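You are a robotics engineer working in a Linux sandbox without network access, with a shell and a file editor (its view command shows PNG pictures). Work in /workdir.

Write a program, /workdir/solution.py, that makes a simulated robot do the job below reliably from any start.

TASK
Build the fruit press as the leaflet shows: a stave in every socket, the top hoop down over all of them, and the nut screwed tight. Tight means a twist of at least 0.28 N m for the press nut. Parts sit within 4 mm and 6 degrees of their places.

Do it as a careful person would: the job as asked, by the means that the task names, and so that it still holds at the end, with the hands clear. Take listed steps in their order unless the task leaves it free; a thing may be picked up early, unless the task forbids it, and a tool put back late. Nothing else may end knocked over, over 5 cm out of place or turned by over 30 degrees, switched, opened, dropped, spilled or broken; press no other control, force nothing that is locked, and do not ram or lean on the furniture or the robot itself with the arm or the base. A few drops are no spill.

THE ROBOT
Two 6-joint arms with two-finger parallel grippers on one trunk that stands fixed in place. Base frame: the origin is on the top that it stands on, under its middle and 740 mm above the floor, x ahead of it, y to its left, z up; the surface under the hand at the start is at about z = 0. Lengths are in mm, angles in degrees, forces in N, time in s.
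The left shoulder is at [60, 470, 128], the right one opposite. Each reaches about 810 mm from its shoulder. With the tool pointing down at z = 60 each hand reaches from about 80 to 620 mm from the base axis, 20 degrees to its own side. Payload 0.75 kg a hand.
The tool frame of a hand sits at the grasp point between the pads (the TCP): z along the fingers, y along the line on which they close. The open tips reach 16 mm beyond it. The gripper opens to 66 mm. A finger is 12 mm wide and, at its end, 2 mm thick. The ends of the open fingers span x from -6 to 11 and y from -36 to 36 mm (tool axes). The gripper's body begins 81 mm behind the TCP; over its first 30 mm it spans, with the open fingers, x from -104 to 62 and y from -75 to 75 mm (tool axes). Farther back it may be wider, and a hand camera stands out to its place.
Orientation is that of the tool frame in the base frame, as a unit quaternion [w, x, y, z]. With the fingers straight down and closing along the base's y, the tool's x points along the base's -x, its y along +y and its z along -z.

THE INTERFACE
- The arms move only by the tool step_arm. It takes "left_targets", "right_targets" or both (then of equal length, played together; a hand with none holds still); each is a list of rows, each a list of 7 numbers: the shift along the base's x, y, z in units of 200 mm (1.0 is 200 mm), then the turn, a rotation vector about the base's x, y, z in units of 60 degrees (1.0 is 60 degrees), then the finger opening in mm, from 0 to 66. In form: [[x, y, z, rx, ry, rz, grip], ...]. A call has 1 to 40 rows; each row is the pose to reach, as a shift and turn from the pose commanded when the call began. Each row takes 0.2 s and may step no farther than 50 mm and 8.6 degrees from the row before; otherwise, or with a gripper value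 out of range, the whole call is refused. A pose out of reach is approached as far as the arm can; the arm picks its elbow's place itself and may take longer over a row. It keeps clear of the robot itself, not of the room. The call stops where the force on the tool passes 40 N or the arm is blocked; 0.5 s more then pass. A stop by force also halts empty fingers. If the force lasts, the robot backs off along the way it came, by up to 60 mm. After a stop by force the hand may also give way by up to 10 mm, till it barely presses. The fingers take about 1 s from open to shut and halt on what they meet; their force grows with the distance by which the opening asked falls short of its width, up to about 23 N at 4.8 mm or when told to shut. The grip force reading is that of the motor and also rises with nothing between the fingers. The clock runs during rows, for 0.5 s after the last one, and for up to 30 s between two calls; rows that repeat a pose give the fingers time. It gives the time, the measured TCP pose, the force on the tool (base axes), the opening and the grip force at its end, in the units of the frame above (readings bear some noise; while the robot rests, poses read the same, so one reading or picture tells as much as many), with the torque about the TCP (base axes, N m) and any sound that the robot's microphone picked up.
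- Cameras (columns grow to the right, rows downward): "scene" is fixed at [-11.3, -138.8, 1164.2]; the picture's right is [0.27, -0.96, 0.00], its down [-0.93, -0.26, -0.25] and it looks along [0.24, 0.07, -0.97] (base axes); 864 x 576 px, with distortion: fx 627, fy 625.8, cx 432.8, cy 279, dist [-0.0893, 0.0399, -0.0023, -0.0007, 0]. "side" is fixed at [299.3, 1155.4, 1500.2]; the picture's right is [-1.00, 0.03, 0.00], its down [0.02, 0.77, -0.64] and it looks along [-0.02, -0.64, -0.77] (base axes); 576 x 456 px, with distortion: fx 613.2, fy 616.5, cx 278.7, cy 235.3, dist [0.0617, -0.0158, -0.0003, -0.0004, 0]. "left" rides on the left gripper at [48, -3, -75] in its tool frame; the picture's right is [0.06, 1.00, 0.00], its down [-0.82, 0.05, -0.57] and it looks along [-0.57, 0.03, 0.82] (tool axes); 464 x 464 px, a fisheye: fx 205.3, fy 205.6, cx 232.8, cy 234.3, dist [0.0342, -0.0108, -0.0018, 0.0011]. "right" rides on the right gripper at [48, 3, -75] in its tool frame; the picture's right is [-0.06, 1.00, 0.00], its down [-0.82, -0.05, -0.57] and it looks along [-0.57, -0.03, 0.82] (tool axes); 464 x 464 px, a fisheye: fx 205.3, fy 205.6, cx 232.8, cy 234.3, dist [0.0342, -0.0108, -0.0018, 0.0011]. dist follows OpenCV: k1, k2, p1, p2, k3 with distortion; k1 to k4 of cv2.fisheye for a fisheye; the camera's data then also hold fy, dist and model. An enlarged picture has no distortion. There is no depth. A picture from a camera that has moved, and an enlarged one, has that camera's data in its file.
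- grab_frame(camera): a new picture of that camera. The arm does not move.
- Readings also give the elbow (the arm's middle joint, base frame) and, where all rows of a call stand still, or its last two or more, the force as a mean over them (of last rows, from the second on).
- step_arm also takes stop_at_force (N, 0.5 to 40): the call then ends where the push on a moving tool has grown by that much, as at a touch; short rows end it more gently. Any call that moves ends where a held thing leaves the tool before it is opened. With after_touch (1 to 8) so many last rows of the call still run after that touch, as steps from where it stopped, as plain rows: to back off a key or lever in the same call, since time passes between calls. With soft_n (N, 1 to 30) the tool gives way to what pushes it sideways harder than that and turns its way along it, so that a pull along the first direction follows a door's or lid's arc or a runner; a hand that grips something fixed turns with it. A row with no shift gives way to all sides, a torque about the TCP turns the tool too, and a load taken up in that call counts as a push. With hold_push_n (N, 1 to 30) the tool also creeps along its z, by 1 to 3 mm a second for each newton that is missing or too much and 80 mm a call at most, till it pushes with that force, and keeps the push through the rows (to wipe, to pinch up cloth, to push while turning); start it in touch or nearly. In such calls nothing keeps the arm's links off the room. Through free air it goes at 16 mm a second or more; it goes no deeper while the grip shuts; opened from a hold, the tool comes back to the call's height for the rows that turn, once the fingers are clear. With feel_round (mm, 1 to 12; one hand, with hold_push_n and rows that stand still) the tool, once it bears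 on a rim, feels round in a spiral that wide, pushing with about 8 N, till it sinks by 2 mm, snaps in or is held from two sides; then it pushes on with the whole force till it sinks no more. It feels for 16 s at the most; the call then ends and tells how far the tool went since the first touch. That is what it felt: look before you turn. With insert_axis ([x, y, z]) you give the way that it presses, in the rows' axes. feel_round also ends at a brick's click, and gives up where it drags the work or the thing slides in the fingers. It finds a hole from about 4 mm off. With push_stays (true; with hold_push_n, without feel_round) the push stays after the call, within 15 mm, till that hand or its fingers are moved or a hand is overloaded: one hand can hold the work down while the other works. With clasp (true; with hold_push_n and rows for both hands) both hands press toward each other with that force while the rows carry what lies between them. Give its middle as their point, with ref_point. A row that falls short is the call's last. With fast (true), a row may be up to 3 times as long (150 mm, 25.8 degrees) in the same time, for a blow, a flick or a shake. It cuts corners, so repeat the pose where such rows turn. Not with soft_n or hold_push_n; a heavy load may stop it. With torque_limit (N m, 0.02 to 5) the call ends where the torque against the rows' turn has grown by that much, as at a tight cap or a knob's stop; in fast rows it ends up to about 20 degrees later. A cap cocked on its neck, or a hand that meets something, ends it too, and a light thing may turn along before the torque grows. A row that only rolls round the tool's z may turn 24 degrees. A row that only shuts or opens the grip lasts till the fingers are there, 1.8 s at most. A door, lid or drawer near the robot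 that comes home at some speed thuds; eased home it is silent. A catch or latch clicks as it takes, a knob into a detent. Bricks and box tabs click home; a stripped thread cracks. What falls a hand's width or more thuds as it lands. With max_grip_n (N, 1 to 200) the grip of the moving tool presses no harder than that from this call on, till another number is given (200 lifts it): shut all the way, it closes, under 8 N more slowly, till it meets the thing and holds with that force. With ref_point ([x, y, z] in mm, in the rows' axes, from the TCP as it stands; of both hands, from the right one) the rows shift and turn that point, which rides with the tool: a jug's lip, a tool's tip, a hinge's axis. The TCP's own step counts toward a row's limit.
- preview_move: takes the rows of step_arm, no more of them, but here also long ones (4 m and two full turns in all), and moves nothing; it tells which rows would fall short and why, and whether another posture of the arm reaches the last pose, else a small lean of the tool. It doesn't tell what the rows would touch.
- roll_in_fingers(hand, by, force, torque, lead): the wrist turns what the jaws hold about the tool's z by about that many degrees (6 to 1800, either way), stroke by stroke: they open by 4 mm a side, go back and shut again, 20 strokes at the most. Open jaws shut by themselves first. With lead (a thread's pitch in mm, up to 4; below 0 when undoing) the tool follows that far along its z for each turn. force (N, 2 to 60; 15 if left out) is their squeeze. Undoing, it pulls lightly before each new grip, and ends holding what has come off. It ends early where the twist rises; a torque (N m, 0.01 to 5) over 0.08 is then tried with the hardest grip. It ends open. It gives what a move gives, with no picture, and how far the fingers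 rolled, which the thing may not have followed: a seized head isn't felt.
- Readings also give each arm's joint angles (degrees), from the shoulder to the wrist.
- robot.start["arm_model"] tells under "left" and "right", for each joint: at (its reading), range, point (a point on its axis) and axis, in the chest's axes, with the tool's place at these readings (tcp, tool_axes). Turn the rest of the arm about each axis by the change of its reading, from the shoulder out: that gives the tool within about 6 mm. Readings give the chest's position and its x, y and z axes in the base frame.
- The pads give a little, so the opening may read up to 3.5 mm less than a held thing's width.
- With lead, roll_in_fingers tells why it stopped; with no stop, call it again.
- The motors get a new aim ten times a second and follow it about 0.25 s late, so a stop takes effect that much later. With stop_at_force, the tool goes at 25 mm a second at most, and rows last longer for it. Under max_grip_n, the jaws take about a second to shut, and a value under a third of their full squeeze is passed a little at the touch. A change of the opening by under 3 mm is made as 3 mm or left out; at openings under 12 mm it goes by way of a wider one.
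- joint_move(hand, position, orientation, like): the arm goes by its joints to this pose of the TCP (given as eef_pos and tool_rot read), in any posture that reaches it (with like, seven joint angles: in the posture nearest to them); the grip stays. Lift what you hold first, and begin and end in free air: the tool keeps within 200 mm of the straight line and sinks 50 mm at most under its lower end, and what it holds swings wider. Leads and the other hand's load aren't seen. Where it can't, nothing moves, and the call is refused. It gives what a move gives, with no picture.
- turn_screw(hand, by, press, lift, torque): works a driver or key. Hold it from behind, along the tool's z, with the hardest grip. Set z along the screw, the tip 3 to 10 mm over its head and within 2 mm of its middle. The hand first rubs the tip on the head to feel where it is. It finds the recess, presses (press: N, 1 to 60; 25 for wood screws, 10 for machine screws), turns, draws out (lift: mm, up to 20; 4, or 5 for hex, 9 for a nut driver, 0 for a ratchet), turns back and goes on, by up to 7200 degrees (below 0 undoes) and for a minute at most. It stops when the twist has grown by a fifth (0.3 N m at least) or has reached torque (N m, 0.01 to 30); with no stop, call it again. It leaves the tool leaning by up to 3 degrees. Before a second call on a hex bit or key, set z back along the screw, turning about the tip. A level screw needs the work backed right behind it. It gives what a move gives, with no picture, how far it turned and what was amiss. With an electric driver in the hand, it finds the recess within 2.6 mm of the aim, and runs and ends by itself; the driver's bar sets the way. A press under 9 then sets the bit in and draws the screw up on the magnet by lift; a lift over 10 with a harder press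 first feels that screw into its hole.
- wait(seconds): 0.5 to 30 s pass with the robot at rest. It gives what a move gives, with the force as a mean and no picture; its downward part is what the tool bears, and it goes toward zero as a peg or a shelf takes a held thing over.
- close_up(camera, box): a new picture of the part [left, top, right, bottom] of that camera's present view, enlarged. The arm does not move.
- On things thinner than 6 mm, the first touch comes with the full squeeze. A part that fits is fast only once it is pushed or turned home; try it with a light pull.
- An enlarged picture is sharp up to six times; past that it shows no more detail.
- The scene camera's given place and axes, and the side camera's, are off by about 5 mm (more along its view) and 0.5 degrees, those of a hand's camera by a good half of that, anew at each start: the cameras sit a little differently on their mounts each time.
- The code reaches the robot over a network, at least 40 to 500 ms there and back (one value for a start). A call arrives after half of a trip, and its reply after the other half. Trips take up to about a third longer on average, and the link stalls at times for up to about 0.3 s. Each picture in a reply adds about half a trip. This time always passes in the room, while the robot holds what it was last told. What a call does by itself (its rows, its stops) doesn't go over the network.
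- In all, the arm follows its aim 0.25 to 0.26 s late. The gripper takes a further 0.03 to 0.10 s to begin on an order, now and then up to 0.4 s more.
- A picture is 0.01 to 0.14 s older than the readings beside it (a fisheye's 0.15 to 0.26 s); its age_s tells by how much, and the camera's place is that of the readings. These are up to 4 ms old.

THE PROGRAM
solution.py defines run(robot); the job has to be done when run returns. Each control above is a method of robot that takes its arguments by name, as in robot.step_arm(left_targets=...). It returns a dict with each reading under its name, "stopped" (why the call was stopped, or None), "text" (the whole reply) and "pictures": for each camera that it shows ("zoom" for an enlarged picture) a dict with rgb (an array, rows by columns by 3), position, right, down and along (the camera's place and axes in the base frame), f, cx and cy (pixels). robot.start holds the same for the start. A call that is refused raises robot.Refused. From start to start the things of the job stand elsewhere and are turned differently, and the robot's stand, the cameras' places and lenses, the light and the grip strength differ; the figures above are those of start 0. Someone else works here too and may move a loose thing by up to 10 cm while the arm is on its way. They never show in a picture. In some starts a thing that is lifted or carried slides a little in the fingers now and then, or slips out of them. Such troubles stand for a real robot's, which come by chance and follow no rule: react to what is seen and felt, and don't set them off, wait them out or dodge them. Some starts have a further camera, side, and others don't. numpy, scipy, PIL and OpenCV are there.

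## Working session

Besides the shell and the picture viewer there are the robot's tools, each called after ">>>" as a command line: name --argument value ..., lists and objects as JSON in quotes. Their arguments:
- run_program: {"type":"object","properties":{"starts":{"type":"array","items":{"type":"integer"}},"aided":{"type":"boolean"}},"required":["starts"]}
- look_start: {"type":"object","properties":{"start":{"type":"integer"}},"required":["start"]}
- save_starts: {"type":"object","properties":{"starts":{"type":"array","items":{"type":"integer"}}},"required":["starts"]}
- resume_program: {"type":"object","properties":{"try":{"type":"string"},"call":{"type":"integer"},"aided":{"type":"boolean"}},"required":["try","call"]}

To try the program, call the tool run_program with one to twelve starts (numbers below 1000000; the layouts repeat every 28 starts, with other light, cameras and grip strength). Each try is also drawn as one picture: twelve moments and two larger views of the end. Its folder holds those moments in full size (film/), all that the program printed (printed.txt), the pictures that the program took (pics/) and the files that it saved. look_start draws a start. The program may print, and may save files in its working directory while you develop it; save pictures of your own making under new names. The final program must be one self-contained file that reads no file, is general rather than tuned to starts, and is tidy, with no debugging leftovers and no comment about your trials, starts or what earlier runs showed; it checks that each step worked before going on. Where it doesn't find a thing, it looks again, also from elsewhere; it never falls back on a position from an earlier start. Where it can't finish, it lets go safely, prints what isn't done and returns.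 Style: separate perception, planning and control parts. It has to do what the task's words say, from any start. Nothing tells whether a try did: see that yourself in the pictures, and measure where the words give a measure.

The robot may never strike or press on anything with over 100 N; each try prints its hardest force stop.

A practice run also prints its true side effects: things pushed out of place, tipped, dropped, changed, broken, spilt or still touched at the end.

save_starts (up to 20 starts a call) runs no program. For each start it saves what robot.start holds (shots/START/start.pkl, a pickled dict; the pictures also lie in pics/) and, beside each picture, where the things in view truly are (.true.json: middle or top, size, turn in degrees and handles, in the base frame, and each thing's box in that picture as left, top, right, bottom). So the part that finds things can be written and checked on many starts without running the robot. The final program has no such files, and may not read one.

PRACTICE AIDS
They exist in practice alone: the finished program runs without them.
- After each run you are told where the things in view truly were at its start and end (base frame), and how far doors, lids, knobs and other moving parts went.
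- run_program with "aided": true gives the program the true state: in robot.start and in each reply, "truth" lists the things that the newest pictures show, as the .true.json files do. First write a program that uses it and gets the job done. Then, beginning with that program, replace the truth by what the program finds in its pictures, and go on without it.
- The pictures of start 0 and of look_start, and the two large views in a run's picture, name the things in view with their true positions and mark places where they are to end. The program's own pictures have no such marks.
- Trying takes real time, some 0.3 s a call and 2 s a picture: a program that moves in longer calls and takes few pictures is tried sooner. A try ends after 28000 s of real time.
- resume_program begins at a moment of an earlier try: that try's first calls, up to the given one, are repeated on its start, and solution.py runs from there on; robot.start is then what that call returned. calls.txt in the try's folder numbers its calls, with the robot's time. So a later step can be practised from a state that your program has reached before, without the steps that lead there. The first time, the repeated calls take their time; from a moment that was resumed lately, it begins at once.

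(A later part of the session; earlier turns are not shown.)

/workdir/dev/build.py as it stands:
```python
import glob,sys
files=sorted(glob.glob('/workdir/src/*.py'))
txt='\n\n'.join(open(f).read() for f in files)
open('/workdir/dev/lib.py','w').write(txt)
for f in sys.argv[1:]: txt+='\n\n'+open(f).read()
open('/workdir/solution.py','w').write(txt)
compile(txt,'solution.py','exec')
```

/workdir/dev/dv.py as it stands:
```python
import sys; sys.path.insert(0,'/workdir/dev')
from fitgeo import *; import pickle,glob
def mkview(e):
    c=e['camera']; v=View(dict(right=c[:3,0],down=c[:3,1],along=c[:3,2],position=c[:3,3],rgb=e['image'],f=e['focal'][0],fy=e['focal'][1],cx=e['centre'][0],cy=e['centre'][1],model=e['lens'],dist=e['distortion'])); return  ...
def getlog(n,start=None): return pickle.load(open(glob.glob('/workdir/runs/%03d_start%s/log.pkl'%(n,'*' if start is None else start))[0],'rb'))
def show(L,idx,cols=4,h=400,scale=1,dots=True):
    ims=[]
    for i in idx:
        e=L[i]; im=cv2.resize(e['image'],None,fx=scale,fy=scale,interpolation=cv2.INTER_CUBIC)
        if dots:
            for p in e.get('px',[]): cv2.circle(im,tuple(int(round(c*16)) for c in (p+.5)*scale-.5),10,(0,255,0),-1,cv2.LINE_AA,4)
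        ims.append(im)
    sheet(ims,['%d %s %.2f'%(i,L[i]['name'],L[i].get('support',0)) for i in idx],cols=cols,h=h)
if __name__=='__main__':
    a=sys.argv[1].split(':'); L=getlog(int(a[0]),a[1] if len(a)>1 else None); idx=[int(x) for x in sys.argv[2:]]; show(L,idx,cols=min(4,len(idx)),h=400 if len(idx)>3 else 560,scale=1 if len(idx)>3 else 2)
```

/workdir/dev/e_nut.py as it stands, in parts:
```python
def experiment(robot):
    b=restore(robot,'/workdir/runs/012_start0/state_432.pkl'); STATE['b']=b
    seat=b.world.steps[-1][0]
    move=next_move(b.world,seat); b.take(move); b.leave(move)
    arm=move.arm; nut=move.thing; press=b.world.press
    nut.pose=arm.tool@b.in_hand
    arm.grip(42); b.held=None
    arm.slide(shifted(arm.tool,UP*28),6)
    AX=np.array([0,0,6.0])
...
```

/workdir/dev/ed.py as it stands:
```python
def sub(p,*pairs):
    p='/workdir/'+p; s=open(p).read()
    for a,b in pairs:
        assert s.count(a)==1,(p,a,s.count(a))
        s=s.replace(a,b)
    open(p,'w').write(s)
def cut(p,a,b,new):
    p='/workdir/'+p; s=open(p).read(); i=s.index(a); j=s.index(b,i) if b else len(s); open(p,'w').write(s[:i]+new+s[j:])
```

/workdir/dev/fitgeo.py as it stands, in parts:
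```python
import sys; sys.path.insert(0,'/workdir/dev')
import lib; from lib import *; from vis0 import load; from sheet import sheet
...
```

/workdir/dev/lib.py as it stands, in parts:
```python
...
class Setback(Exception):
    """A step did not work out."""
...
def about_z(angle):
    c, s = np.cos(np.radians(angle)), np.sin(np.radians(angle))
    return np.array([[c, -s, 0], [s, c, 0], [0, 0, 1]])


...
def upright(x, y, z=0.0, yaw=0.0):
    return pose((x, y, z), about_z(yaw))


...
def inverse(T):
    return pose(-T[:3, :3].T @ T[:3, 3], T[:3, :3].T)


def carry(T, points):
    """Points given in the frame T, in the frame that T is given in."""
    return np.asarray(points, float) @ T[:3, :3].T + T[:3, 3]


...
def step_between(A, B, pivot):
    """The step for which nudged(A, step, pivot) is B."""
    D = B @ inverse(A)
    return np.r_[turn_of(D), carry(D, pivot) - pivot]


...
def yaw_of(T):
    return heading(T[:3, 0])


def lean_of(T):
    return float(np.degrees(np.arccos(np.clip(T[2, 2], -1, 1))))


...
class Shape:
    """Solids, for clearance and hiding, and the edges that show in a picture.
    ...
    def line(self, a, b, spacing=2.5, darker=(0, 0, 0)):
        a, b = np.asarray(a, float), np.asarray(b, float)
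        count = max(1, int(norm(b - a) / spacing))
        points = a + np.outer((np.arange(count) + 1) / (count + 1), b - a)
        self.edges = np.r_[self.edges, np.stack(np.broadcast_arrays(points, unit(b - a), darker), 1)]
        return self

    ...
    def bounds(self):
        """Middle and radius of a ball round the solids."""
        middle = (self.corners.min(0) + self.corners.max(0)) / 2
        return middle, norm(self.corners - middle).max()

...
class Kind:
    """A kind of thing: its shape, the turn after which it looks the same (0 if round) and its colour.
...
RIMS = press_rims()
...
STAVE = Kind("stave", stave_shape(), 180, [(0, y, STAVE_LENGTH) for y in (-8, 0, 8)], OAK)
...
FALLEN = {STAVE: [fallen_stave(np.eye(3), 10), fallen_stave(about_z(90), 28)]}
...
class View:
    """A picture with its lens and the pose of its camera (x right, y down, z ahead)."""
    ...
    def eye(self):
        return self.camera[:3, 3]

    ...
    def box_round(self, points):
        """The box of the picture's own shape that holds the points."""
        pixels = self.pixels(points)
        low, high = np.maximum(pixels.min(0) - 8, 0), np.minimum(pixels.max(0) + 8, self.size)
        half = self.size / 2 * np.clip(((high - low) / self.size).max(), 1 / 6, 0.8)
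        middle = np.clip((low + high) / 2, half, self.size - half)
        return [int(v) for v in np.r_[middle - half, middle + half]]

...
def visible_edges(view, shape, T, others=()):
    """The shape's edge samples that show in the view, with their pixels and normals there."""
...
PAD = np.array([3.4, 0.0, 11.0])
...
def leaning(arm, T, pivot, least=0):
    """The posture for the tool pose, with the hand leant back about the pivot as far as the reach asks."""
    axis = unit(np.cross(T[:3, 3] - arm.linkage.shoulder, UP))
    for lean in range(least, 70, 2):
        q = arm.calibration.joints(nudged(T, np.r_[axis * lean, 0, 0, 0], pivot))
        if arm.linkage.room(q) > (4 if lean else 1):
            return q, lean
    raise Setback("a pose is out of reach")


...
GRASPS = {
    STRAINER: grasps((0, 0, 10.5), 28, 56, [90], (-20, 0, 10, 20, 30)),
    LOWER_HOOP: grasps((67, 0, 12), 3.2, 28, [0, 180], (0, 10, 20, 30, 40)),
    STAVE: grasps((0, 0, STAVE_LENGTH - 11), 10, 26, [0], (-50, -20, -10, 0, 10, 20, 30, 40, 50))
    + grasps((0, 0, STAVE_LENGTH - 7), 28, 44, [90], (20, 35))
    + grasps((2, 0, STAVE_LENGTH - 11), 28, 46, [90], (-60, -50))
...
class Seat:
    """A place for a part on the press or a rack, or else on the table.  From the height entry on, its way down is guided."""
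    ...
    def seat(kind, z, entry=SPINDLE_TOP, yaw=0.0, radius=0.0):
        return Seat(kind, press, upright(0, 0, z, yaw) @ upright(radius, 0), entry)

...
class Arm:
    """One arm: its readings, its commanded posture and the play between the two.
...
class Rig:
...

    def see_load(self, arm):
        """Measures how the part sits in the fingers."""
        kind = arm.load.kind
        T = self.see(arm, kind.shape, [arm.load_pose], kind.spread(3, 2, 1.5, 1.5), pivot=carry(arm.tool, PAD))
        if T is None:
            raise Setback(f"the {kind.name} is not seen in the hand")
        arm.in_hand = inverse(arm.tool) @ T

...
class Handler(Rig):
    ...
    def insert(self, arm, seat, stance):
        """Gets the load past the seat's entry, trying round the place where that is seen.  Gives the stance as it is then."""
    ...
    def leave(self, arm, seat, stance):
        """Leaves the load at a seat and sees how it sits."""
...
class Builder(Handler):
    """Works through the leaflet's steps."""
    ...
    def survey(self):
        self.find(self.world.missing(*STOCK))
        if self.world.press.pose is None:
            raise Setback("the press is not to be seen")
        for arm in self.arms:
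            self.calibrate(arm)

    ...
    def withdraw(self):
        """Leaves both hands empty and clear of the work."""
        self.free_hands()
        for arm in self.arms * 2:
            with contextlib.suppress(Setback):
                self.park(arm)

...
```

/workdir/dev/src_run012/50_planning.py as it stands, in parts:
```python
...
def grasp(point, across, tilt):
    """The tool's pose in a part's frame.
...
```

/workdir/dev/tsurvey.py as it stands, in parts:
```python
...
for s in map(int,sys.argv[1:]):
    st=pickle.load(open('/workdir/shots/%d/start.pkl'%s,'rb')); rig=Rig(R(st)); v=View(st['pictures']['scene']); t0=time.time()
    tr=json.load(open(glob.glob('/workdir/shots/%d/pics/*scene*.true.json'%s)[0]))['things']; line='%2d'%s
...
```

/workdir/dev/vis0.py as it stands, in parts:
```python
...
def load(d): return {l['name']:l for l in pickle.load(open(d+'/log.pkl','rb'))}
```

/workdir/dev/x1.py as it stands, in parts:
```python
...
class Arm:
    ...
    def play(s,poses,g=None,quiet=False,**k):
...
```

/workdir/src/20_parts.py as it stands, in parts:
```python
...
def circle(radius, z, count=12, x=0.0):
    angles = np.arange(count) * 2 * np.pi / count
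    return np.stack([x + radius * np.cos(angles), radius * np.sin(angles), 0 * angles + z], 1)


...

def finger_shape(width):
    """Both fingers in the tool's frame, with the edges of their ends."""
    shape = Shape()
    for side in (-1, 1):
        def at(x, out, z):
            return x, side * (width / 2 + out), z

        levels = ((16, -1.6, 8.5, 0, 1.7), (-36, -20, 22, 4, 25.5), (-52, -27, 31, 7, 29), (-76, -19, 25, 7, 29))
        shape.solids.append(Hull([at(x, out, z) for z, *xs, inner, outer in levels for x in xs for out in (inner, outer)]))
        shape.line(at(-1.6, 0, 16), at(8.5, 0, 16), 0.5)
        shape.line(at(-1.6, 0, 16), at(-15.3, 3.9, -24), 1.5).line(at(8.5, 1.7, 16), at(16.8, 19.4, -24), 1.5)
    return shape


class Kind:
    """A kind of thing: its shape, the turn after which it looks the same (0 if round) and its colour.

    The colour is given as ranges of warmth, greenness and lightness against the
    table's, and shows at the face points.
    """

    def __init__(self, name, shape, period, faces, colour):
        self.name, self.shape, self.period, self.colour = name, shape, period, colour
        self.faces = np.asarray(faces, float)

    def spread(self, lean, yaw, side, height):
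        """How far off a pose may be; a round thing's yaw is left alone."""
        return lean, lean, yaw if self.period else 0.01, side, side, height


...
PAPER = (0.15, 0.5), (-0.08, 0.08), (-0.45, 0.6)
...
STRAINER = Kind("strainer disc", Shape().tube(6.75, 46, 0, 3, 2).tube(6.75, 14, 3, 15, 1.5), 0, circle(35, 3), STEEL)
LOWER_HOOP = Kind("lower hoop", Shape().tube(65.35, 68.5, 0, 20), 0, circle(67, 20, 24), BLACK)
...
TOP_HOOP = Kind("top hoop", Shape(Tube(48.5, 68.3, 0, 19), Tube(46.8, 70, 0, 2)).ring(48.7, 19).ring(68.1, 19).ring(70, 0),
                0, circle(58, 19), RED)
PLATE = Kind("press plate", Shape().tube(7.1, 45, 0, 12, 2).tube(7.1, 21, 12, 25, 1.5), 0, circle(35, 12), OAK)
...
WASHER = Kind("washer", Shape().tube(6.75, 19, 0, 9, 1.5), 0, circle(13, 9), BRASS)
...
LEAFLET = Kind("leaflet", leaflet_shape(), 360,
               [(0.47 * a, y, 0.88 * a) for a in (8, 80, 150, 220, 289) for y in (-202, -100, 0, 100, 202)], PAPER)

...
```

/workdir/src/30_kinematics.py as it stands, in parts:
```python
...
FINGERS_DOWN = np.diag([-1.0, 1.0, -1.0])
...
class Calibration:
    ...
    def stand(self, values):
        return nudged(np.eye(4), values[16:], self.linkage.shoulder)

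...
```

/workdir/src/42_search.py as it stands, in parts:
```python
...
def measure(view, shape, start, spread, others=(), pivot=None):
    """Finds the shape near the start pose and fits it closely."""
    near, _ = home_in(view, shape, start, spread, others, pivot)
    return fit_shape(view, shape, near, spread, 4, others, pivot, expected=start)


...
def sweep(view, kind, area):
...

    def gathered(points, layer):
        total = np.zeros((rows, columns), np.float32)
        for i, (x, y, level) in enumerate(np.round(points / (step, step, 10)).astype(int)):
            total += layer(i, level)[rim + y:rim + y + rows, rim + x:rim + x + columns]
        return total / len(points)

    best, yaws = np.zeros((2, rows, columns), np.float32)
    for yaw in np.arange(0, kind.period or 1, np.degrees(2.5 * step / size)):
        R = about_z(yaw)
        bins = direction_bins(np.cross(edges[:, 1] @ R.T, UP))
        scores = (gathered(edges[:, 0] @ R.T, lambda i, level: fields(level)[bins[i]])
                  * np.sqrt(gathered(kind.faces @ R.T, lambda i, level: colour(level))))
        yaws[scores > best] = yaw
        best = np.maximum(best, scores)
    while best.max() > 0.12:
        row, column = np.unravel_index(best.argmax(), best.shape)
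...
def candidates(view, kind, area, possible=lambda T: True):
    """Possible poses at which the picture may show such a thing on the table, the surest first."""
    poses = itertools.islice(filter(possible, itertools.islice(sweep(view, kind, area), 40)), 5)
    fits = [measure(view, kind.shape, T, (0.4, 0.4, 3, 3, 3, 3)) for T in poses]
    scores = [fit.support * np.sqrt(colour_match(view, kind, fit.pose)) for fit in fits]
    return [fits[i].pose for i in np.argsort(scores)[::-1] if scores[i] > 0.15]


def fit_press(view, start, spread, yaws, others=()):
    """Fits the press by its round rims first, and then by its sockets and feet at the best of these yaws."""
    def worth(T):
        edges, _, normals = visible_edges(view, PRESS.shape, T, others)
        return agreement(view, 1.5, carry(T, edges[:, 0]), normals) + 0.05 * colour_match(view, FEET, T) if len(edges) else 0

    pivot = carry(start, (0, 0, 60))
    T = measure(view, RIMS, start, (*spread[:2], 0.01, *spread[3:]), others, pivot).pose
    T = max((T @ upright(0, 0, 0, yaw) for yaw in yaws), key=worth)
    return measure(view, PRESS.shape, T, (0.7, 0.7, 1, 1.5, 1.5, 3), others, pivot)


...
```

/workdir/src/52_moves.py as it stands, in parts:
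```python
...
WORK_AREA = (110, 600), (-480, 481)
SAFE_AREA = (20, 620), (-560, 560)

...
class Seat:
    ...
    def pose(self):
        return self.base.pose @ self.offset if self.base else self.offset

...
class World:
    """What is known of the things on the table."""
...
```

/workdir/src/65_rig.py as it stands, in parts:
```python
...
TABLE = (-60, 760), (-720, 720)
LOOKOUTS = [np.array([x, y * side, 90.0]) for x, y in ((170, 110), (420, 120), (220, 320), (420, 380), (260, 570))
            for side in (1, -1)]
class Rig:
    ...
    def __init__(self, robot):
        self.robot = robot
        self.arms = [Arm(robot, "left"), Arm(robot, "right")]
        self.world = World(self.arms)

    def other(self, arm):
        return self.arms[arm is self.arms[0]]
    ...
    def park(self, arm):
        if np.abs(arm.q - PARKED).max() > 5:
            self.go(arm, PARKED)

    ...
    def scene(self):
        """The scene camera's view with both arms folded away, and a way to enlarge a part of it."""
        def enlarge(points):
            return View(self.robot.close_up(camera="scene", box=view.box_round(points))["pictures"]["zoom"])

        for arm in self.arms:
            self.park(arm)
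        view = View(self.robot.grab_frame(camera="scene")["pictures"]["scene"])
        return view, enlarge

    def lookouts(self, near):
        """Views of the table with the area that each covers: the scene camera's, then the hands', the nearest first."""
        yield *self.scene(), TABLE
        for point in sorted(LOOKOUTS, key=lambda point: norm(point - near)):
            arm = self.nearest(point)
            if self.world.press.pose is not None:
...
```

```bash
cd /workdir && cat > /tmp/e1.py <<'EOF'
import sys; sys.path.insert(0,'/workdir/dev')
from ed import *
sub('src/20_parts.py',
('''    The colour is given as ranges of warmth, greenness and lightness against the
    table's, and shows at the face points.
    """

    def __init__(self, name, shape, period, faces, colour):
        self.name, self.shape, self.period, self.colour = name, shape, period, colour
''','''    The colour is given as ranges of warmth, greenness and lightness against the
    table's, and shows at the face points.  It may stand at any yaw unless a range is given.
    """

    def __init__(self, name, shape, period, faces, colour, yaws=None):
        self.name, self.shape, self.period, self.colour = name, shape, period, colour
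        self.yaws = yaws or (0, period or 1)
'''),
("for y in (-202, -100, 0, 100, 202)], PAPER)","for y in (-202, -100, 0, 100, 202)], PAPER, (-45, 45))"),
('''def finger_shape(width):''','''def foot_plates(shoulders):
    """The rims of the plates on which the arms stand, without their rear sides."""
    shape, rim = Shape(), circle(110.4, 4.5, 8) @ about_z(-157.5).T
    for shoulder in shoulders:
        for a, b in itertools.pairwise(rim + shoulder * (1, 1, 0)):
            shape.line(a, b, 6)
    return shape


def finger_shape(width):'''))
sub('src/42_search.py',
("np.arange(0, kind.period or 1, np.degrees(2.5 * step / size))","np.arange(*kind.yaws, np.degrees(2.5 * step / size))"),
('''    fits = [measure(view, kind.shape, T, (0.4, 0.4, 3, 3, 3, 3)) for T in poses]
''','''    side = max(3.0, kind.shape.bounds[1] / 25)
    fits = [measure(view, kind.shape, T, (0.4, 0.4, 3, side, side, 3)) for T in poses]
'''),
('''def fit_press(view''','''def misplacement(view, shoulders):
    """What has to be done to the given pose of a fixed camera for the arms' feet to show where they stand."""
    fit = measure(view, foot_plates(shoulders), np.eye(4), (0.1, 0.1, 0.5, 10, 10, 8))
    return inverse(fit.pose) if fit.support > 0.4 else np.eye(4)


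def fit_press(view'''))
sub('src/65_rig.py',
('''        def enlarge(points):
            return View(self.robot.close_up(camera="scene", box=view.box_round(points))["pictures"]["zoom"])

        for arm in self.arms:
            self.park(arm)
        view = View(self.robot.grab_frame(camera="scene")["pictures"]["scene"])
        return view, enlarge
''','''        def enlarge(points):
            close = View(self.robot.close_up(camera="scene", box=view.box_round(points))["pictures"]["zoom"])
            close.camera = self.scene_error @ close.camera
            return close

        for arm in self.arms:
            self.park(arm)
        view = View(self.robot.grab_frame(camera="scene")["pictures"]["scene"])
        if self.scene_error is None:
            self.scene_error = misplacement(view, [arm.linkage.shoulder for arm in self.arms])
        view.camera = self.scene_error @ view.camera
        return view, enlarge
'''),
("        self.world = World(self.arms)\n","        self.world = World(self.arms)\n        self.scene_error = None\n"),
("(260, 570)","(260, 520)"))
sub('src/52_moves.py',("SAFE_AREA = (20, 620), (-560, 560)","SAFE_AREA = (20, 590), (-520, 520)"))
EOF
python3 /tmp/e1.py && python3 dev/build.py && cat > dev/t9.py <<'EOF'
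from fitgeo import *; import pickle,json,glob
for s in range(28):
    st=pickle.load(open('/workdir/shots/%d/start.pkl'%s,'rb')); v=View(st['pictures']['scene'])
    tr=json.load(open(glob.glob('/workdir/shots/%d/pics/*scene*.true.json'%s)[0]))['things']
    sh=[np.array([60,470,128.]),np.array([60,-470,128.])]
    fit=measure(v, foot_plates(sh), np.eye(4), (0.1, 0.1, 0.5, 10, 10, 8))
    out=[]
    for E in (np.eye(4),inverse(fit.pose)):
        w=View(st['pictures']['scene']); w.camera=E@w.camera; d=[]
        for t in tr:
            if 'box' in t and t['name'] in('washer','press plate','strainer disc','top hoop','lower hoop'):
                K={'washer':WASHER,'press plate':PLATE,'strainer disc':STRAINER,'top hoop':TOP_HOOP,'lower hoop':LOWER_HOOP}[t['name']]
                f=measure(w,K.shape,upright(*t['centre'][:2]),(.1,.1,.01,10,10,.5))
                if f.support>.55: d.append(f.pose[:2,3]-t['centre'][:2])
        out.append(np.median(d,0).round(1) if d else None)
    print(s,'%.2f'%fit.support,fit.pose[:3,3].round(1),'%.2f'%yaw_of(fit.pose),out,flush=True)
EOF
cd dev && OMP_NUM_THREADS=1 timeout 550 python3 t9.py; python3 -V
```

```text
0 0.79 [-0.8 -9.5  1.3] 0.08 [array([-1. , -8.1]), array([-0.9,  1.3])]
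1 0.80 [-3.1 -5.8  0. ] -0.01 [array([-4.9, -4.8]), array([-1.9,  1.1])]
2 0.72 [ 9.5 -4.4 -2.2] 0.47 [array([ 8.3, -0.3]), array([-1.5,  1.7])]
3 0.80 [10.  -9.6 -6.4] -0.07 [array([ 6.6, -8.8]), array([-1. ,  0.4])]
4 0.88 [17.5  7.2 -4.8] 0.30 [array([15.9,  9. ]), array([-0.3, -0.7])]
5 0.73 [ 4.8 -2.3  9.4] -0.10 [array([ 6. , -3.8]), array([-0. ,  0.2])]
6 0.89 [9.5 0.8 6.6] 0.20 [array([9.4, 3.2]), array([-0.7,  0.8])]
7 0.78 [ 0.5 -4.2 -8.1] 0.19 [array([-2.9, -1.1]), array([-1.5,  0.8])]
8 0.86 [-14.5  -8.2  -5.4] -0.24 [array([-18. ,  -6.8]), array([-1.6,  1.4])]
9 0.87 [  7.6 -20.5   2.3] 0.01 [array([  8., -20.]), array([ 0. , -0.1])]
10 0.87 [-10.6  -5.3   2.8] 0.28 [array([-9.9, -4.6]), array([-2.5,  0.2])]
11 0.71 [14.3  3.4  9.4] 0.48 [array([17.8,  7.2]), array([-0.3,  0.2])]
12 0.79 [-5.9  1.5 20.4] -0.17 [array([-0. , -1.1]), array([-1.9,  1. ])]
13 0.78 [-7.7 10.7  4. ] -0.34 [array([-7.7,  7.5]), array([-1.8, -1.1])]
14 0.87 [12.  -2.6 -5.7] 0.20 [array([11.9, -0.6]), array([0. , 0.7])]
15 0.80 [ 3.6 12.5 -2.3] 0.24 [array([ 1.5, 14.2]), array([-1.9,  0.2])]
16 0.81 [-5.8 15.7 12.5] 0.04 [array([-3.4, 15.9]), array([-0.9, -0.2])]
17 0.72 [ -3.4 -13.7  -0.9] 0.61 [array([-5.8, -8.6]), array([-2.4,  2.7])]
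18 0.84 [ 7.5  4.4 -8.6] -0.16 [array([6.9, 4.9]), array([-1.2, -0.4])]
19 0.75 [3.4 9.9 0.9] 0.24 [array([ 3.9, 11.7]), array([0.3, 0.1])]
20 0.89 [-5.   4.3  7.5] -0.14 [array([-4.3,  3.1]), array([-1.7, -0.3])]
21 0.69 [ 8.2  1.8 -5.2] -0.23 [array([3.3, 2.2]), array([-1.9,  0.6])]
22 0.74 [-2.   7.  -5.6] 0.08 [array([-3.7,  7.2]), array([-0.6,  0.2])]
23 0.80 [ 4.6 -2.4  4.9] -0.69 [array([ 5.5, -6.6]), array([-1.6, -1. ])]
24 0.93 [-3.5  4.5  7.6] 0.07 [array([-2.5,  4.1]), array([-1.2, -1. ])]
25 0.81 [2.1 0.3 9.5] 0.04 [array([3.8, 0. ]), array([-1.1, -0.5])]
26 0.83 [-2.4 -4.2  3.4] -0.90 [array([-5.4, -9.6]), array([-2.1,  0. ])]
27 0.83 [-6.6  3.2  5.8] 0.79 [array([-4.4,  5.7]), array([-0.5,  0.3])]
Python 3.13.15
```

```bash
cd /workdir/dev && sed -i "s|t0=time.time()$|t0=time.time(); v.camera=misplacement(v,[a.linkage.shoulder for a in rig.arms])@v.camera|; s|if d>14|if d>6|" tsurvey.py && (OMP_NUM_THREADS=1 timeout 560 python3 tsurvey.py 7 12 15 17 20 21 26 0 1 2 3 4 5 6 > /tmp/a.txt & OMP_NUM_THREADS=1 timeout 560 python3 tsurvey.py 8 9 10 11 13 14 16 18 19 22 23 24 25 27 > /tmp/b.txt; wait); cat /tmp/a.txt /tmp/b.txt
```

```text
 7 press [314. -20.] -0 leaflet [ 505. -391.] -0 MISS:lower hoop press nut [104. 276.] 95 washer [443.  80.] 0 15s
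12 press [316. -19.] 0 leaflet [ 615. -360.] 4 MISS:top hoop press nut [ 22. 199.] 141 washer [97. 30.] 0 13s
15 press [316. -70.] 0 leaflet [ 550. -368.] 4 MISS:press block press nut [482. 176.] 102 washer [ 86. 213.] 0 13s
17 press [265. -68.] -0 leaflet [ 409. -421.] -2 MISS:top hoop MISS:lower hoop press nut [ 53. 312.] 122 washer [400.  82.] 0 14s
20 press [316. -20.] 0 leaflet [ 534. -238.] -7 press nut [319. 423.] 69 washer [154. 320.] 0 16s
21 press [317.  29.] 0 leaflet [ 534. -275.] 3 MISS:lower hoop press nut [243. 546.] 168 washer [ 47. 108.] 0 16s
26 press [316. -69.] 0 leaflet [ 526. -354.] 3 press nut [165. 282.] 54 washer [262. 281.] 0 16s
 0 press [313.  33.] -0 leaflet [ 531. -284.] -2 press nut [383. 367.] 3 washer [ 75. 197.] 0 14s
 1 press [314.  28.] 0 leaflet [ 527. -304.] -4 press nut [295. 381.] 130 washer [240. 527.] 0 12s
 2 press [314. -19.] -0 leaflet [ 508. -322.] 1 press nut [121. 347.] 23 washer [ 12. 156.] 0 15s
 3 press [265. -18.] -0 leaflet [ 487. -348.] -7 MISS:lower hoop press nut [305. 420.] 43 washer [449.  76.] 0 18s
 4 press [315. -22.] 0 leaflet [ 501. -384.] -2 press nut [130. 313.] 27 washer [201.  95.] 0 17s
 5 MISS:press leaflet [ 526. -438.] -3 press nut [358. 357.] 29 washer [523. -54.] 0 18s
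 6 press [310.  83.] 0 leaflet [ 488. -269.] -1 press nut [279. 539.] 122 washer [498. 318.] 0 14s
 8 press [264. -71.] -0 leaflet [ 478. -362.] 1 press nut [ 14. 109.] 17 washer [230. 317.] 0 15s
 9 MISS:press leaflet [ 541. -356.] 6 MISS:lower hoop MISS:press block press nut [123. 232.] 112 washer [203. 160.] 0 17s
10 press [316. -68.] 0 leaflet [ 544. -405.] 0 MISS:press plate press nut [173. 265.] 92 washer [215.  84.] 0 13s
11 press [316. -17.] 0 leaflet [ 552. -291.] -2 press nut [112. 119.] 123 washer [192. 420.] 0 15s
13 press [315.  78.] 0 leaflet [ 477. -283.] 8 MISS:lower hoop press nut [ 56. 303.] 136 washer [164. 176.] 0 15s
14 press [312.  31.] 0 leaflet [ 539. -311.] -3 press nut [333. 483.] 127 washer [164. 163.] 0 13s
16 press [315. 133.] -0 MISS:rack leaflet [ 549. -119.] 0 MISS:lower hoop press nut [ 96. 298.] 171 washer [179. 226.] 0 17s
18 press [309.  29.] -0 leaflet [ 523. -257.] -2 press nut [255. 387.] 155 washer [156. 142.] 0 13s
19 press [262.  32.] -0 leaflet [ 456. -225.] 11 press nut [243. 536.] 112 washer [ 76. 295.] -0 15s
22 press [313.  33.] -0 leaflet [ 551. -303.] -6 MISS:lower hoop press nut [174. 356.] 165 washer [290. 465.] 0 17s
23 press [316. -68.] 0 leaflet [ 541. -302.] 5 MISS:top hoop MISS:lower hoop MISS:press plate press nut [265. 297.] 139 washer [397. 120.] 0 19s
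24 press [314. 131.] 0 leaflet [ 537. -196.] -2 press nut [188. 654.] 16 washer [181. 429.] 0 19s
25 press [314.  32.] 0 leaflet [ 476. -265.] -3 press nut [138. 109.] 96 washer [ 51. 294.] -0 15s
27 press [314.  29.] 0 leaflet [ 516. -269.] 2 press nut [ 18. 249.] 129 washer [180.  97.] 0 15s
```

```bash
cd /workdir && cp dev/hooks.py dev/src_run012/hooks_old.py && cat > dev/hooks.py <<'EOF'
import pickle, time, traceback, copy, io
np.set_printoptions(precision=1,suppress=True,linewidth=200)
LOG=[]; OUT=open('log.txt','w'); STATE=dict(calls=0,clock=0,b=None,quiet=0); MOVES=[]
def note(*a): print(*a,file=OUT,flush=True)
_G=globals()
_NAMES={id(k.shape):n for n,k in list(_G.items()) if isinstance(k,Kind) and n!='FEET'}; _NAMES[id(RIMS)]='RIMS'
for _i,(_k,_) in enumerate(FALLEN[STAVE]): _NAMES[id(_k.shape)]='FALLEN%d'%_i
def keep(name,view,**k):
    if not hasattr(view,'raw'): view.raw=cv2.imencode('.png',view.image.astype(np.uint8),[cv2.IMWRITE_PNG_COMPRESSION,1])[1]
    LOG.append(dict(name=name,png=view.raw,camera=view.camera.copy(),focal=view.focal,centre=view.centre,lens=view.lens,distortion=view.distortion,call=STATE['calls'],**k))
_measure=measure
def measure(view,shape,start,spread,others=(),pivot=None,**k):
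    f=_measure(view,shape,start,spread,others,pivot,**k)
    if not STATE['quiet']:
        n=_NAMES.get(id(shape),'other'); px=visible_edges(view,shape,f.pose,others)[1]
        keep(n,view,pose=f.pose,start=start,spread=spread,px=px,support=f.support,pivot=pivot,others=[(_NAMES[id(s)],T) for s,T in others if id(s) in _NAMES],screens=[T for s,T in view.screens],width=STATE.get('width'))
        note('    #%d %s %.2f n%d'%(len(LOG)-1,n,f.support,f.count),step_between(start,f.pose,start[:3,3] if pivot is None else pivot))
    return f
_candidates=candidates
def candidates(view,kind,*a,**k):
    STATE['quiet']+=1; t=time.process_time()
    try: r=_candidates(view,kind,*a,**k)
    finally: STATE['quiet']-=1
    keep('search '+kind.name,view); note('   #%d candidates %s'%(len(LOG)-1,kind.name),[tuple(np.r_[T[:2,3],yaw_of(T)].round().astype(int).tolist()) for T in r],'%.1fs'%(time.process_time()-t)); return r
class Spy:
    def __init__(s,r): s.r=r; s.start=r.start; s.Refused=r.Refused
    def __getattr__(s,n):
        def f(**k):
            STATE['calls']+=1; r=getattr(s.r,n)(**k); STATE['clock']=r.get('clock') or STATE['clock']
            if r.get('stopped') or 'sound' in r.get('text','') or 'out of reach' in r.get('text',''): note('    !',n,r.get('stopped'),'|',r['text'].split('chest axes')[-1][40:400].replace('\n',' '),r.get('sound'))
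            return r
        return f
def where(arm):
    w=STATE['b'].world; T=arm.load_pose if arm.load else arm.tool; P=np.eye(4) if w.press.pose is None else w.press.pose
    return '%s %s lean %.1f w%.1f c%d t%.0f'%(arm.hand[0],carry(inverse(P),T[:3,3]),lean_of(T if arm.load else T@pose((0,0,0),FINGERS_DOWN)),arm.width,STATE['calls'],STATE['clock'])
def spy(cls,name):
    g=getattr(cls,name); static=isinstance(cls.__dict__[name],staticmethod)
    def f(*a,**k):
        c=STATE['calls']; arm=next(x for x in a if isinstance(x,Arm))
        if name=='look': STATE['width']=arm.width; return g(*a,**k)
        r=g(*a,**k); extra=''
        if name in('trim','slide'): extra=step_between(arm.tool,a[1],carry(arm.tool,a[2] if name=='trim' else PAD))
        if name=='stroke': extra='twist %.2f'%STATE.pop('twist',0)
        if name=='see_load': extra=step_between(arm.grasp.tool,inverse(arm.in_hand),carry(arm.grasp.tool,PAD))
        if name=='see_nut': extra=np.r_[a[2].pose[:3,3],yaw_of(a[2].pose)]
        note('  %s%s %s +%d'%(name,'' if r is None else '=%s'%r,where(arm),STATE['calls']-c),extra); return r
    setattr(cls,name,staticmethod(f) if static else f)
for _n in('trim','slide','grip','look'): spy(Arm,_n)
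spy(Rig,'go'); spy(Rig,'see_load'); spy(Handler,'peck'); spy(Builder,'stroke'); spy(Builder,'see_nut')
_roll=Arm.roll
def roll(self,*a,**k):
    r=_roll(self,*a,**k); STATE['twist']=max(STATE.get('twist',0),self.twist); return r
Arm.roll=roll
_follow=Arm.follow
def follow(self,path,*a,**k):
    q,u=self.q.copy(),self.command.copy(); r=_follow(self,path,*a,**k); MOVES.append((self.hand,len(path),k.get('free',True),q,u,path[-1],self.q.copy(),self.command.copy(),self.play.copy(),STATE['clock'])); return r
Arm.follow=follow
_next=next_move
def next_move(world,seat):
    t=time.process_time(); m=_next(world,seat)
    if isinstance(m,Shove): note('SHOVE %s %s cost %.1f from %s by %s (%.1fs)'%(seat.kind.name,m.arm.hand,m.cost,m.thing.pose[:3,3],m.shift,time.process_time()-t)); return m
    note('MOVE %s %s grasp %d cost %.1f drop %g %s from %s to %s (%.1fs)'%(seat.kind.name,m.arm.hand,GRASPS[seat.kind].index(m.grasp),m.cost,m.leave.drop,'' if m.seat is seat else 'RELAY',m.thing.pose[:3,3],carry(inverse(world.press.pose),m.seat.pose[:3,3]),time.process_time()-t)); return m
_misfit=Seat.misfit
def misfit(self,T):
    r=_misfit(self,T); note('  MISFIT %s %.2f'%(self.kind.name,r),step_between(np.eye(4),inverse(self.pose)@T,np.zeros(3))); return r
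Seat.misfit=misfit
_place=World.place
def place(self,thing,T):
    if thing.pose is None: note('  FOUND %s %s yaw %.0f lean %.0f'%(thing.kind.name,T[:3,3],yaw_of(T),lean_of(T)))
    return _place(self,thing,T)
World.place=place
def _setback(self,*a):
    Exception.__init__(self,*a); st=[f.name for f in traceback.extract_stack()[:-1] if f.name not in('f','<lambda>')]
    if 'column' not in st: note('SETBACK',*a,'c%d'%STATE['calls'],'/'.join(st[-5:]))
Setback.__init__=_setback
def _registry():
    r={n:k for n,k in _G.items() if isinstance(k,(Kind,type)) and getattr(k,'__module__',None)==Kind.__module__}
    r.update({'%s/%d'%(k.name,i):g for k,gs in GRASPS.items() for i,g in enumerate(gs)}); return r
def dump(obj,path,robot):
    ids={id(v):n for n,v in _registry().items()}; ids[id(robot)]='robot'
    class P(pickle.Pickler):
        def persistent_id(s,o): return ids.get(id(o))
    with open(path,'wb') as f: P(f).dump(obj)
def checkpoint(b):
    note('CHECKPOINT call %d'%STATE['calls']); dump((b,STATE['calls']),'state_%d.pkl'%STATE['calls'],b.robot)
def restore(robot,path):
    reg=_registry(); reg['robot']=robot
    class U(pickle.Unpickler):
        def persistent_load(s,n): return reg[n]
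    b,STATE['calls']=U(open(path,'rb')).load(); STATE['b']=b; return b
def _slim(self):
    d=dict(self.__dict__); d['image']=np.zeros((2,2,3),np.float32); d['fields']={}; d.pop('raw',None); return d
View.__getstate__=_slim
def _slim_arm(self):
    d=dict(self.__dict__); d['reply']={k:v for k,v in d['reply'].items() if k!='pictures'}; return d
Arm.__getstate__=_slim_arm
def _checked(name):
    g=getattr(Builder,name)
    def f(self,*a):
        try: checkpoint(self)
        except Exception as e: note('no checkpoint',repr(e))
        return g(self,*a)
    setattr(Builder,name,f)
_checked('advance'); _checked('tighten')
_init=Builder.__init__
def init(self,robot): STATE['b']=self; _init(self,robot)
Builder.__init__=init
_run=run
def run(robot):
    robot=Spy(robot)
    try: _G.get('experiment',_run)(robot)
    except Exception: traceback.print_exc(file=OUT); print(traceback.format_exc(limit=-3))
    finally:
        note('END calls %d clock %.0f cpu %.0f'%(STATE['calls'],STATE['clock'],time.process_time())); pickle.dump(LOG,open('log.pkl','wb')); pickle.dump(MOVES,open('moves.pkl','wb'))
EOF
sed -i "s|rgb=e\['image'\]|rgb=img(e)|; s|cv2.resize(e\['image'\]|cv2.resize(img(e)|; s|^def mkview|def img(e): return e['image'] if 'image' in e else cv2.imdecode(e['png'],1)\ndef mkview|" dev/dv.py
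cat > dev/e_survey.py <<'EOF'
def experiment(robot):
    b=Builder(robot); b.survey(); checkpoint(b)
    for a in b.arms: note(a.hand,a.calibration.values)
    for t in b.world.things:
        if t.kind is not STAVE: print(t.kind.name,None if t.pose is None else np.r_[t.pose[:2,3],yaw_of(t.pose)].round(1))
    b.withdraw()
EOF
python3 dev/build.py dev/hooks.py; cat dev/fitgeo.py dev/sheet.py; df -h /workdir; du -sh runs
```

```text
import sys; sys.path.insert(0,'/workdir/dev')
import lib; from lib import *; from vis0 import load; from sheet import sheet
np.set_printoptions(precision=2,suppress=True,linewidth=200)
def overlay(view,items,scale=2,gamma=1.0,others=()):
    im=(255*(view.image/255)**gamma).astype(np.uint8); im=cv2.resize(im,None,fx=scale,fy=scale,interpolation=cv2.INTER_CUBIC)
    for shape,T in items:
        _,px,_=visible_edges(view,shape,T,others)
        for p in px: cv2.circle(im,tuple(int(round(c*16)) for c in (p+.5)*scale-.5),16,(0,255,0),-1,cv2.LINE_AA,4)
    return im
def onz(v,px,z):
    d=v.camera[:3,:3]@v.rays(px); return v.eye+d*(z-v.eye[2])/d[2]
def fitparams(make,p0,views,poses,free,reaches=(12,8,5,3,2,2),common=False,psig=3.0):
    p=dict(p0)
    for reach in reaches:
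        sh=make(**p); A=[];b=[];W=[]; n=len(free)+6*len(views)
        for k,(v,T) in enumerate(zip(views,poses)):
            eye=carry(inverse(T),v.eye); E=sh.edges_from(eye); ed,px,nr=visible_edges(v,sh,T)
            idx=[int(np.argmin(norm(E[:,0]-e[0]))) for e in ed]
            pl,st=edge_peaks(v,px,nr,ed[:,2].any(1),reach)
            best=(np.sqrt(st)*np.exp(-.5*(pl/(.7*reach))**2)).argmax(1); r=np.arange(len(ed)); m=pl[r,best]; s=st[r,best]
            J=np.zeros((len(ed),n))
            for i,f in enumerate(free):
                for d in (1e-3,-1e-3):
                    E2=make(**{**p,f:p[f]+d}).edges_from(eye)
                    if len(E2)==len(E): break
                J[:,i]=((v.pixels(carry(T,E2[idx,0]))-px)*nr).sum(1)/d
            for i in range(6): J[:,len(free)+6*k+i]=((v.pixels(carry(nudged(T,np.eye(6)[i]*1e-3,T[:3,3]),ed[:,0]))-px)*nr).sum(1)*1e3
            A.append(J); b.append(m); W.append(np.minimum(s/.08,1))
        A,b,W=map(np.concatenate,(A,b,W)); x=np.zeros(n)
        pr=np.diag(np.r_[[1/psig**2]*len(free),np.tile([.3,.3,.1,.01,.01,.01],len(views))])
        for it in range(6):
            w=W/(1+((b-A@x)/(reach*.4))**2)**2; H=A.T@(A*w[:,None])+pr; x=np.linalg.solve(H,A.T@(w*b))
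        for i,f in enumerate(free): p[f]+=x[i]
        poses=[nudged(T,x[len(free)+6*k:][:6],T[:3,3]) for k,T in enumerate(poses)]
    print({k:round(float(v),2) for k,v in p.items()},'sd',np.sqrt(np.diag(np.linalg.inv(H)))[:len(free)]*.4,'agree %.2f'%((np.abs(b-A@x)<1)&(W>.3)).mean())
    for T in poses: print('   ',T[:3,3],turn_of(T))
    return p,poses
import sys,pickle,numpy as np,cv2
def sheet(ims,names=None,cols=4,out='/workdir/v/a.png',h=464):
    ims=[cv2.resize(m,(int(m.shape[1]*h/m.shape[0]),h),interpolation=cv2.INTER_AREA if m.shape[0]>h else cv2.INTER_CUBIC) for m in ims]
    w=max(m.shape[1] for m in ims); cols=min(cols,len(ims)); rows=(len(ims)+cols-1)//cols
    W=np.zeros((rows*h,cols*w,3),np.uint8)
    for i,m in enumerate(ims):
        m=np.ascontiguousarray(m)
        if names: cv2.putText(m,str(names[i]),(4,16),0,.55,(255,0,255),2)
        W[i//cols*h:i//cols*h+h,i%cols*w:i%cols*w+m.shape[1]]=m
    cv2.imwrite(out,W[...,::-1])
if __name__=='__main__':
    L=pickle.load(open(sys.argv[1]+'/log.pkl','rb')); D={l['name']:l for l in L}; n=sys.argv[4:]
    sheet([D[k]['pic']['rgb'] for k in n],n,cols=int(sys.argv[2]),h=int(sys.argv[3]))
Filesystem      Size  Used Avail Use% Mounted on
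/dev/vda        252G  3.0G   79G   4% /
565M	runs
```

>>> run_program --starts '[2]'

```text
start 2: the program ran to its end; ended at 1185 s after 657 calls; force stops 0; side effects: none; picture: runs/014_start2/film.png
truly, at the start (base frame, mm): strainer disc middle [165.0, -11.0, 8.0], turned 70.0 degrees; lower hoop middle [461.0, 418.0, 10.0], turned 70.0 degrees; top hoop middle [394.0, -496.0, 10.0], turned -73.0 degrees; oak stave middle [178.0, 137.0, 61.0], turned 7.0 degrees; oak stave middle [223.0, 143.0, 61.0], turned 7.0 degrees; oak stave middle [268.0, 149.0, 61.0], turned 7.0 degrees; oak stave middle [312.0, 154.0, 61.0], turned 7.0 degrees; oak stave middle [357.0, 160.0, 61.0], turned 7.0 degrees; oak stave middle [250.0, 228.0, 61.0], turned 9.0 degrees; oak stave middle [294.0, 235.0, 61.0], turned 9.0 degrees; oak stave middle [339.0, 242.0, 61.0], turned 9.0 degrees; oak stave middle [383.0, 249.0, 61.0], turned 9.0 degrees; oak stave middle [428.0, 256.0, 61.0], turned 9.0 degrees; press plate middle [365.0, -215.0, 13.0], turned 63.0 degrees; press block middle [237.0, -212.0, 20.0], turned 174.0 degrees; press block middle [134.0, -339.0, 20.0], turned -6.0 degrees
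truly, at the end (base frame, mm): strainer disc middle [310.0, -20.0, 48.0], turned 87.0 degrees; lower hoop middle [309.0, -21.0, 72.0], turned 83.0 degrees; top hoop middle [394.0, -496.0, 10.0], turned -73.0 degrees; oak stave middle [328.0, -75.0, 95.0], turned -72.0 degrees; oak stave middle [357.0, -54.0, 95.0], turned -36.0 degrees; oak stave middle [368.0, -20.0, 95.0], turned 0.0 degrees; oak stave middle [357.0, 14.0, 95.0], turned 36.0 degrees; oak stave middle [356.0, 160.0, 61.0], turned 8.0 degrees; oak stave middle [328.0, 35.0, 95.0], turned 72.0 degrees; oak stave middle [262.0, -56.0, 95.0], turned 36.0 degrees; oak stave middle [339.0, 242.0, 61.0], turned 9.0 degrees; oak stave middle [369.0, 363.0, 55.0], turned -22.0 degrees; oak stave middle [292.0, -75.0, 95.0], turned 72.0 degrees; press plate middle [365.0, -215.0, 13.0], turned 63.0 degrees; press block middle [237.0, -212.0, 20.0], turned 174.0 degrees; press block middle [134.0, -339.0, 20.0], turned -6.0 degrees
Setback: the strainer disc has slid in the fingers
Setback: the left arm was stopped: stopped in row 7 (left hand): the held thing left the tool; the commanded pose is now the measured one
Setback: the stave is not seen where it should be
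Setback: the stave is not seen where it should be
Setback: the stave has moved
Setback: the stave is not seen where it should be
Setback: the stave is not seen where it should be
Setback: the stave is not seen where it should be
Setback: the stave is not seen where it should be
Setback: the stave is not seen where it should be
Setback: the stave is not seen where it should be
Setback: the stave is not seen where it should be
Setback: the stave is not seen where it should be
Setback: the stave does not go in
Stopped: the stave could not be fitted
Not done: a stave is not fitted
Not done: a stave is not fitted
Not done: a stave is not fitted
Not done: a top hoop is not fitted
Not done: a press plate is not fitted
Not done: a press block is not fitted
Not done: a press block is not fitted
Not done: a washer is not fitted
Not done: a press nut is not fitted
Not done: the press nut is not tight
```

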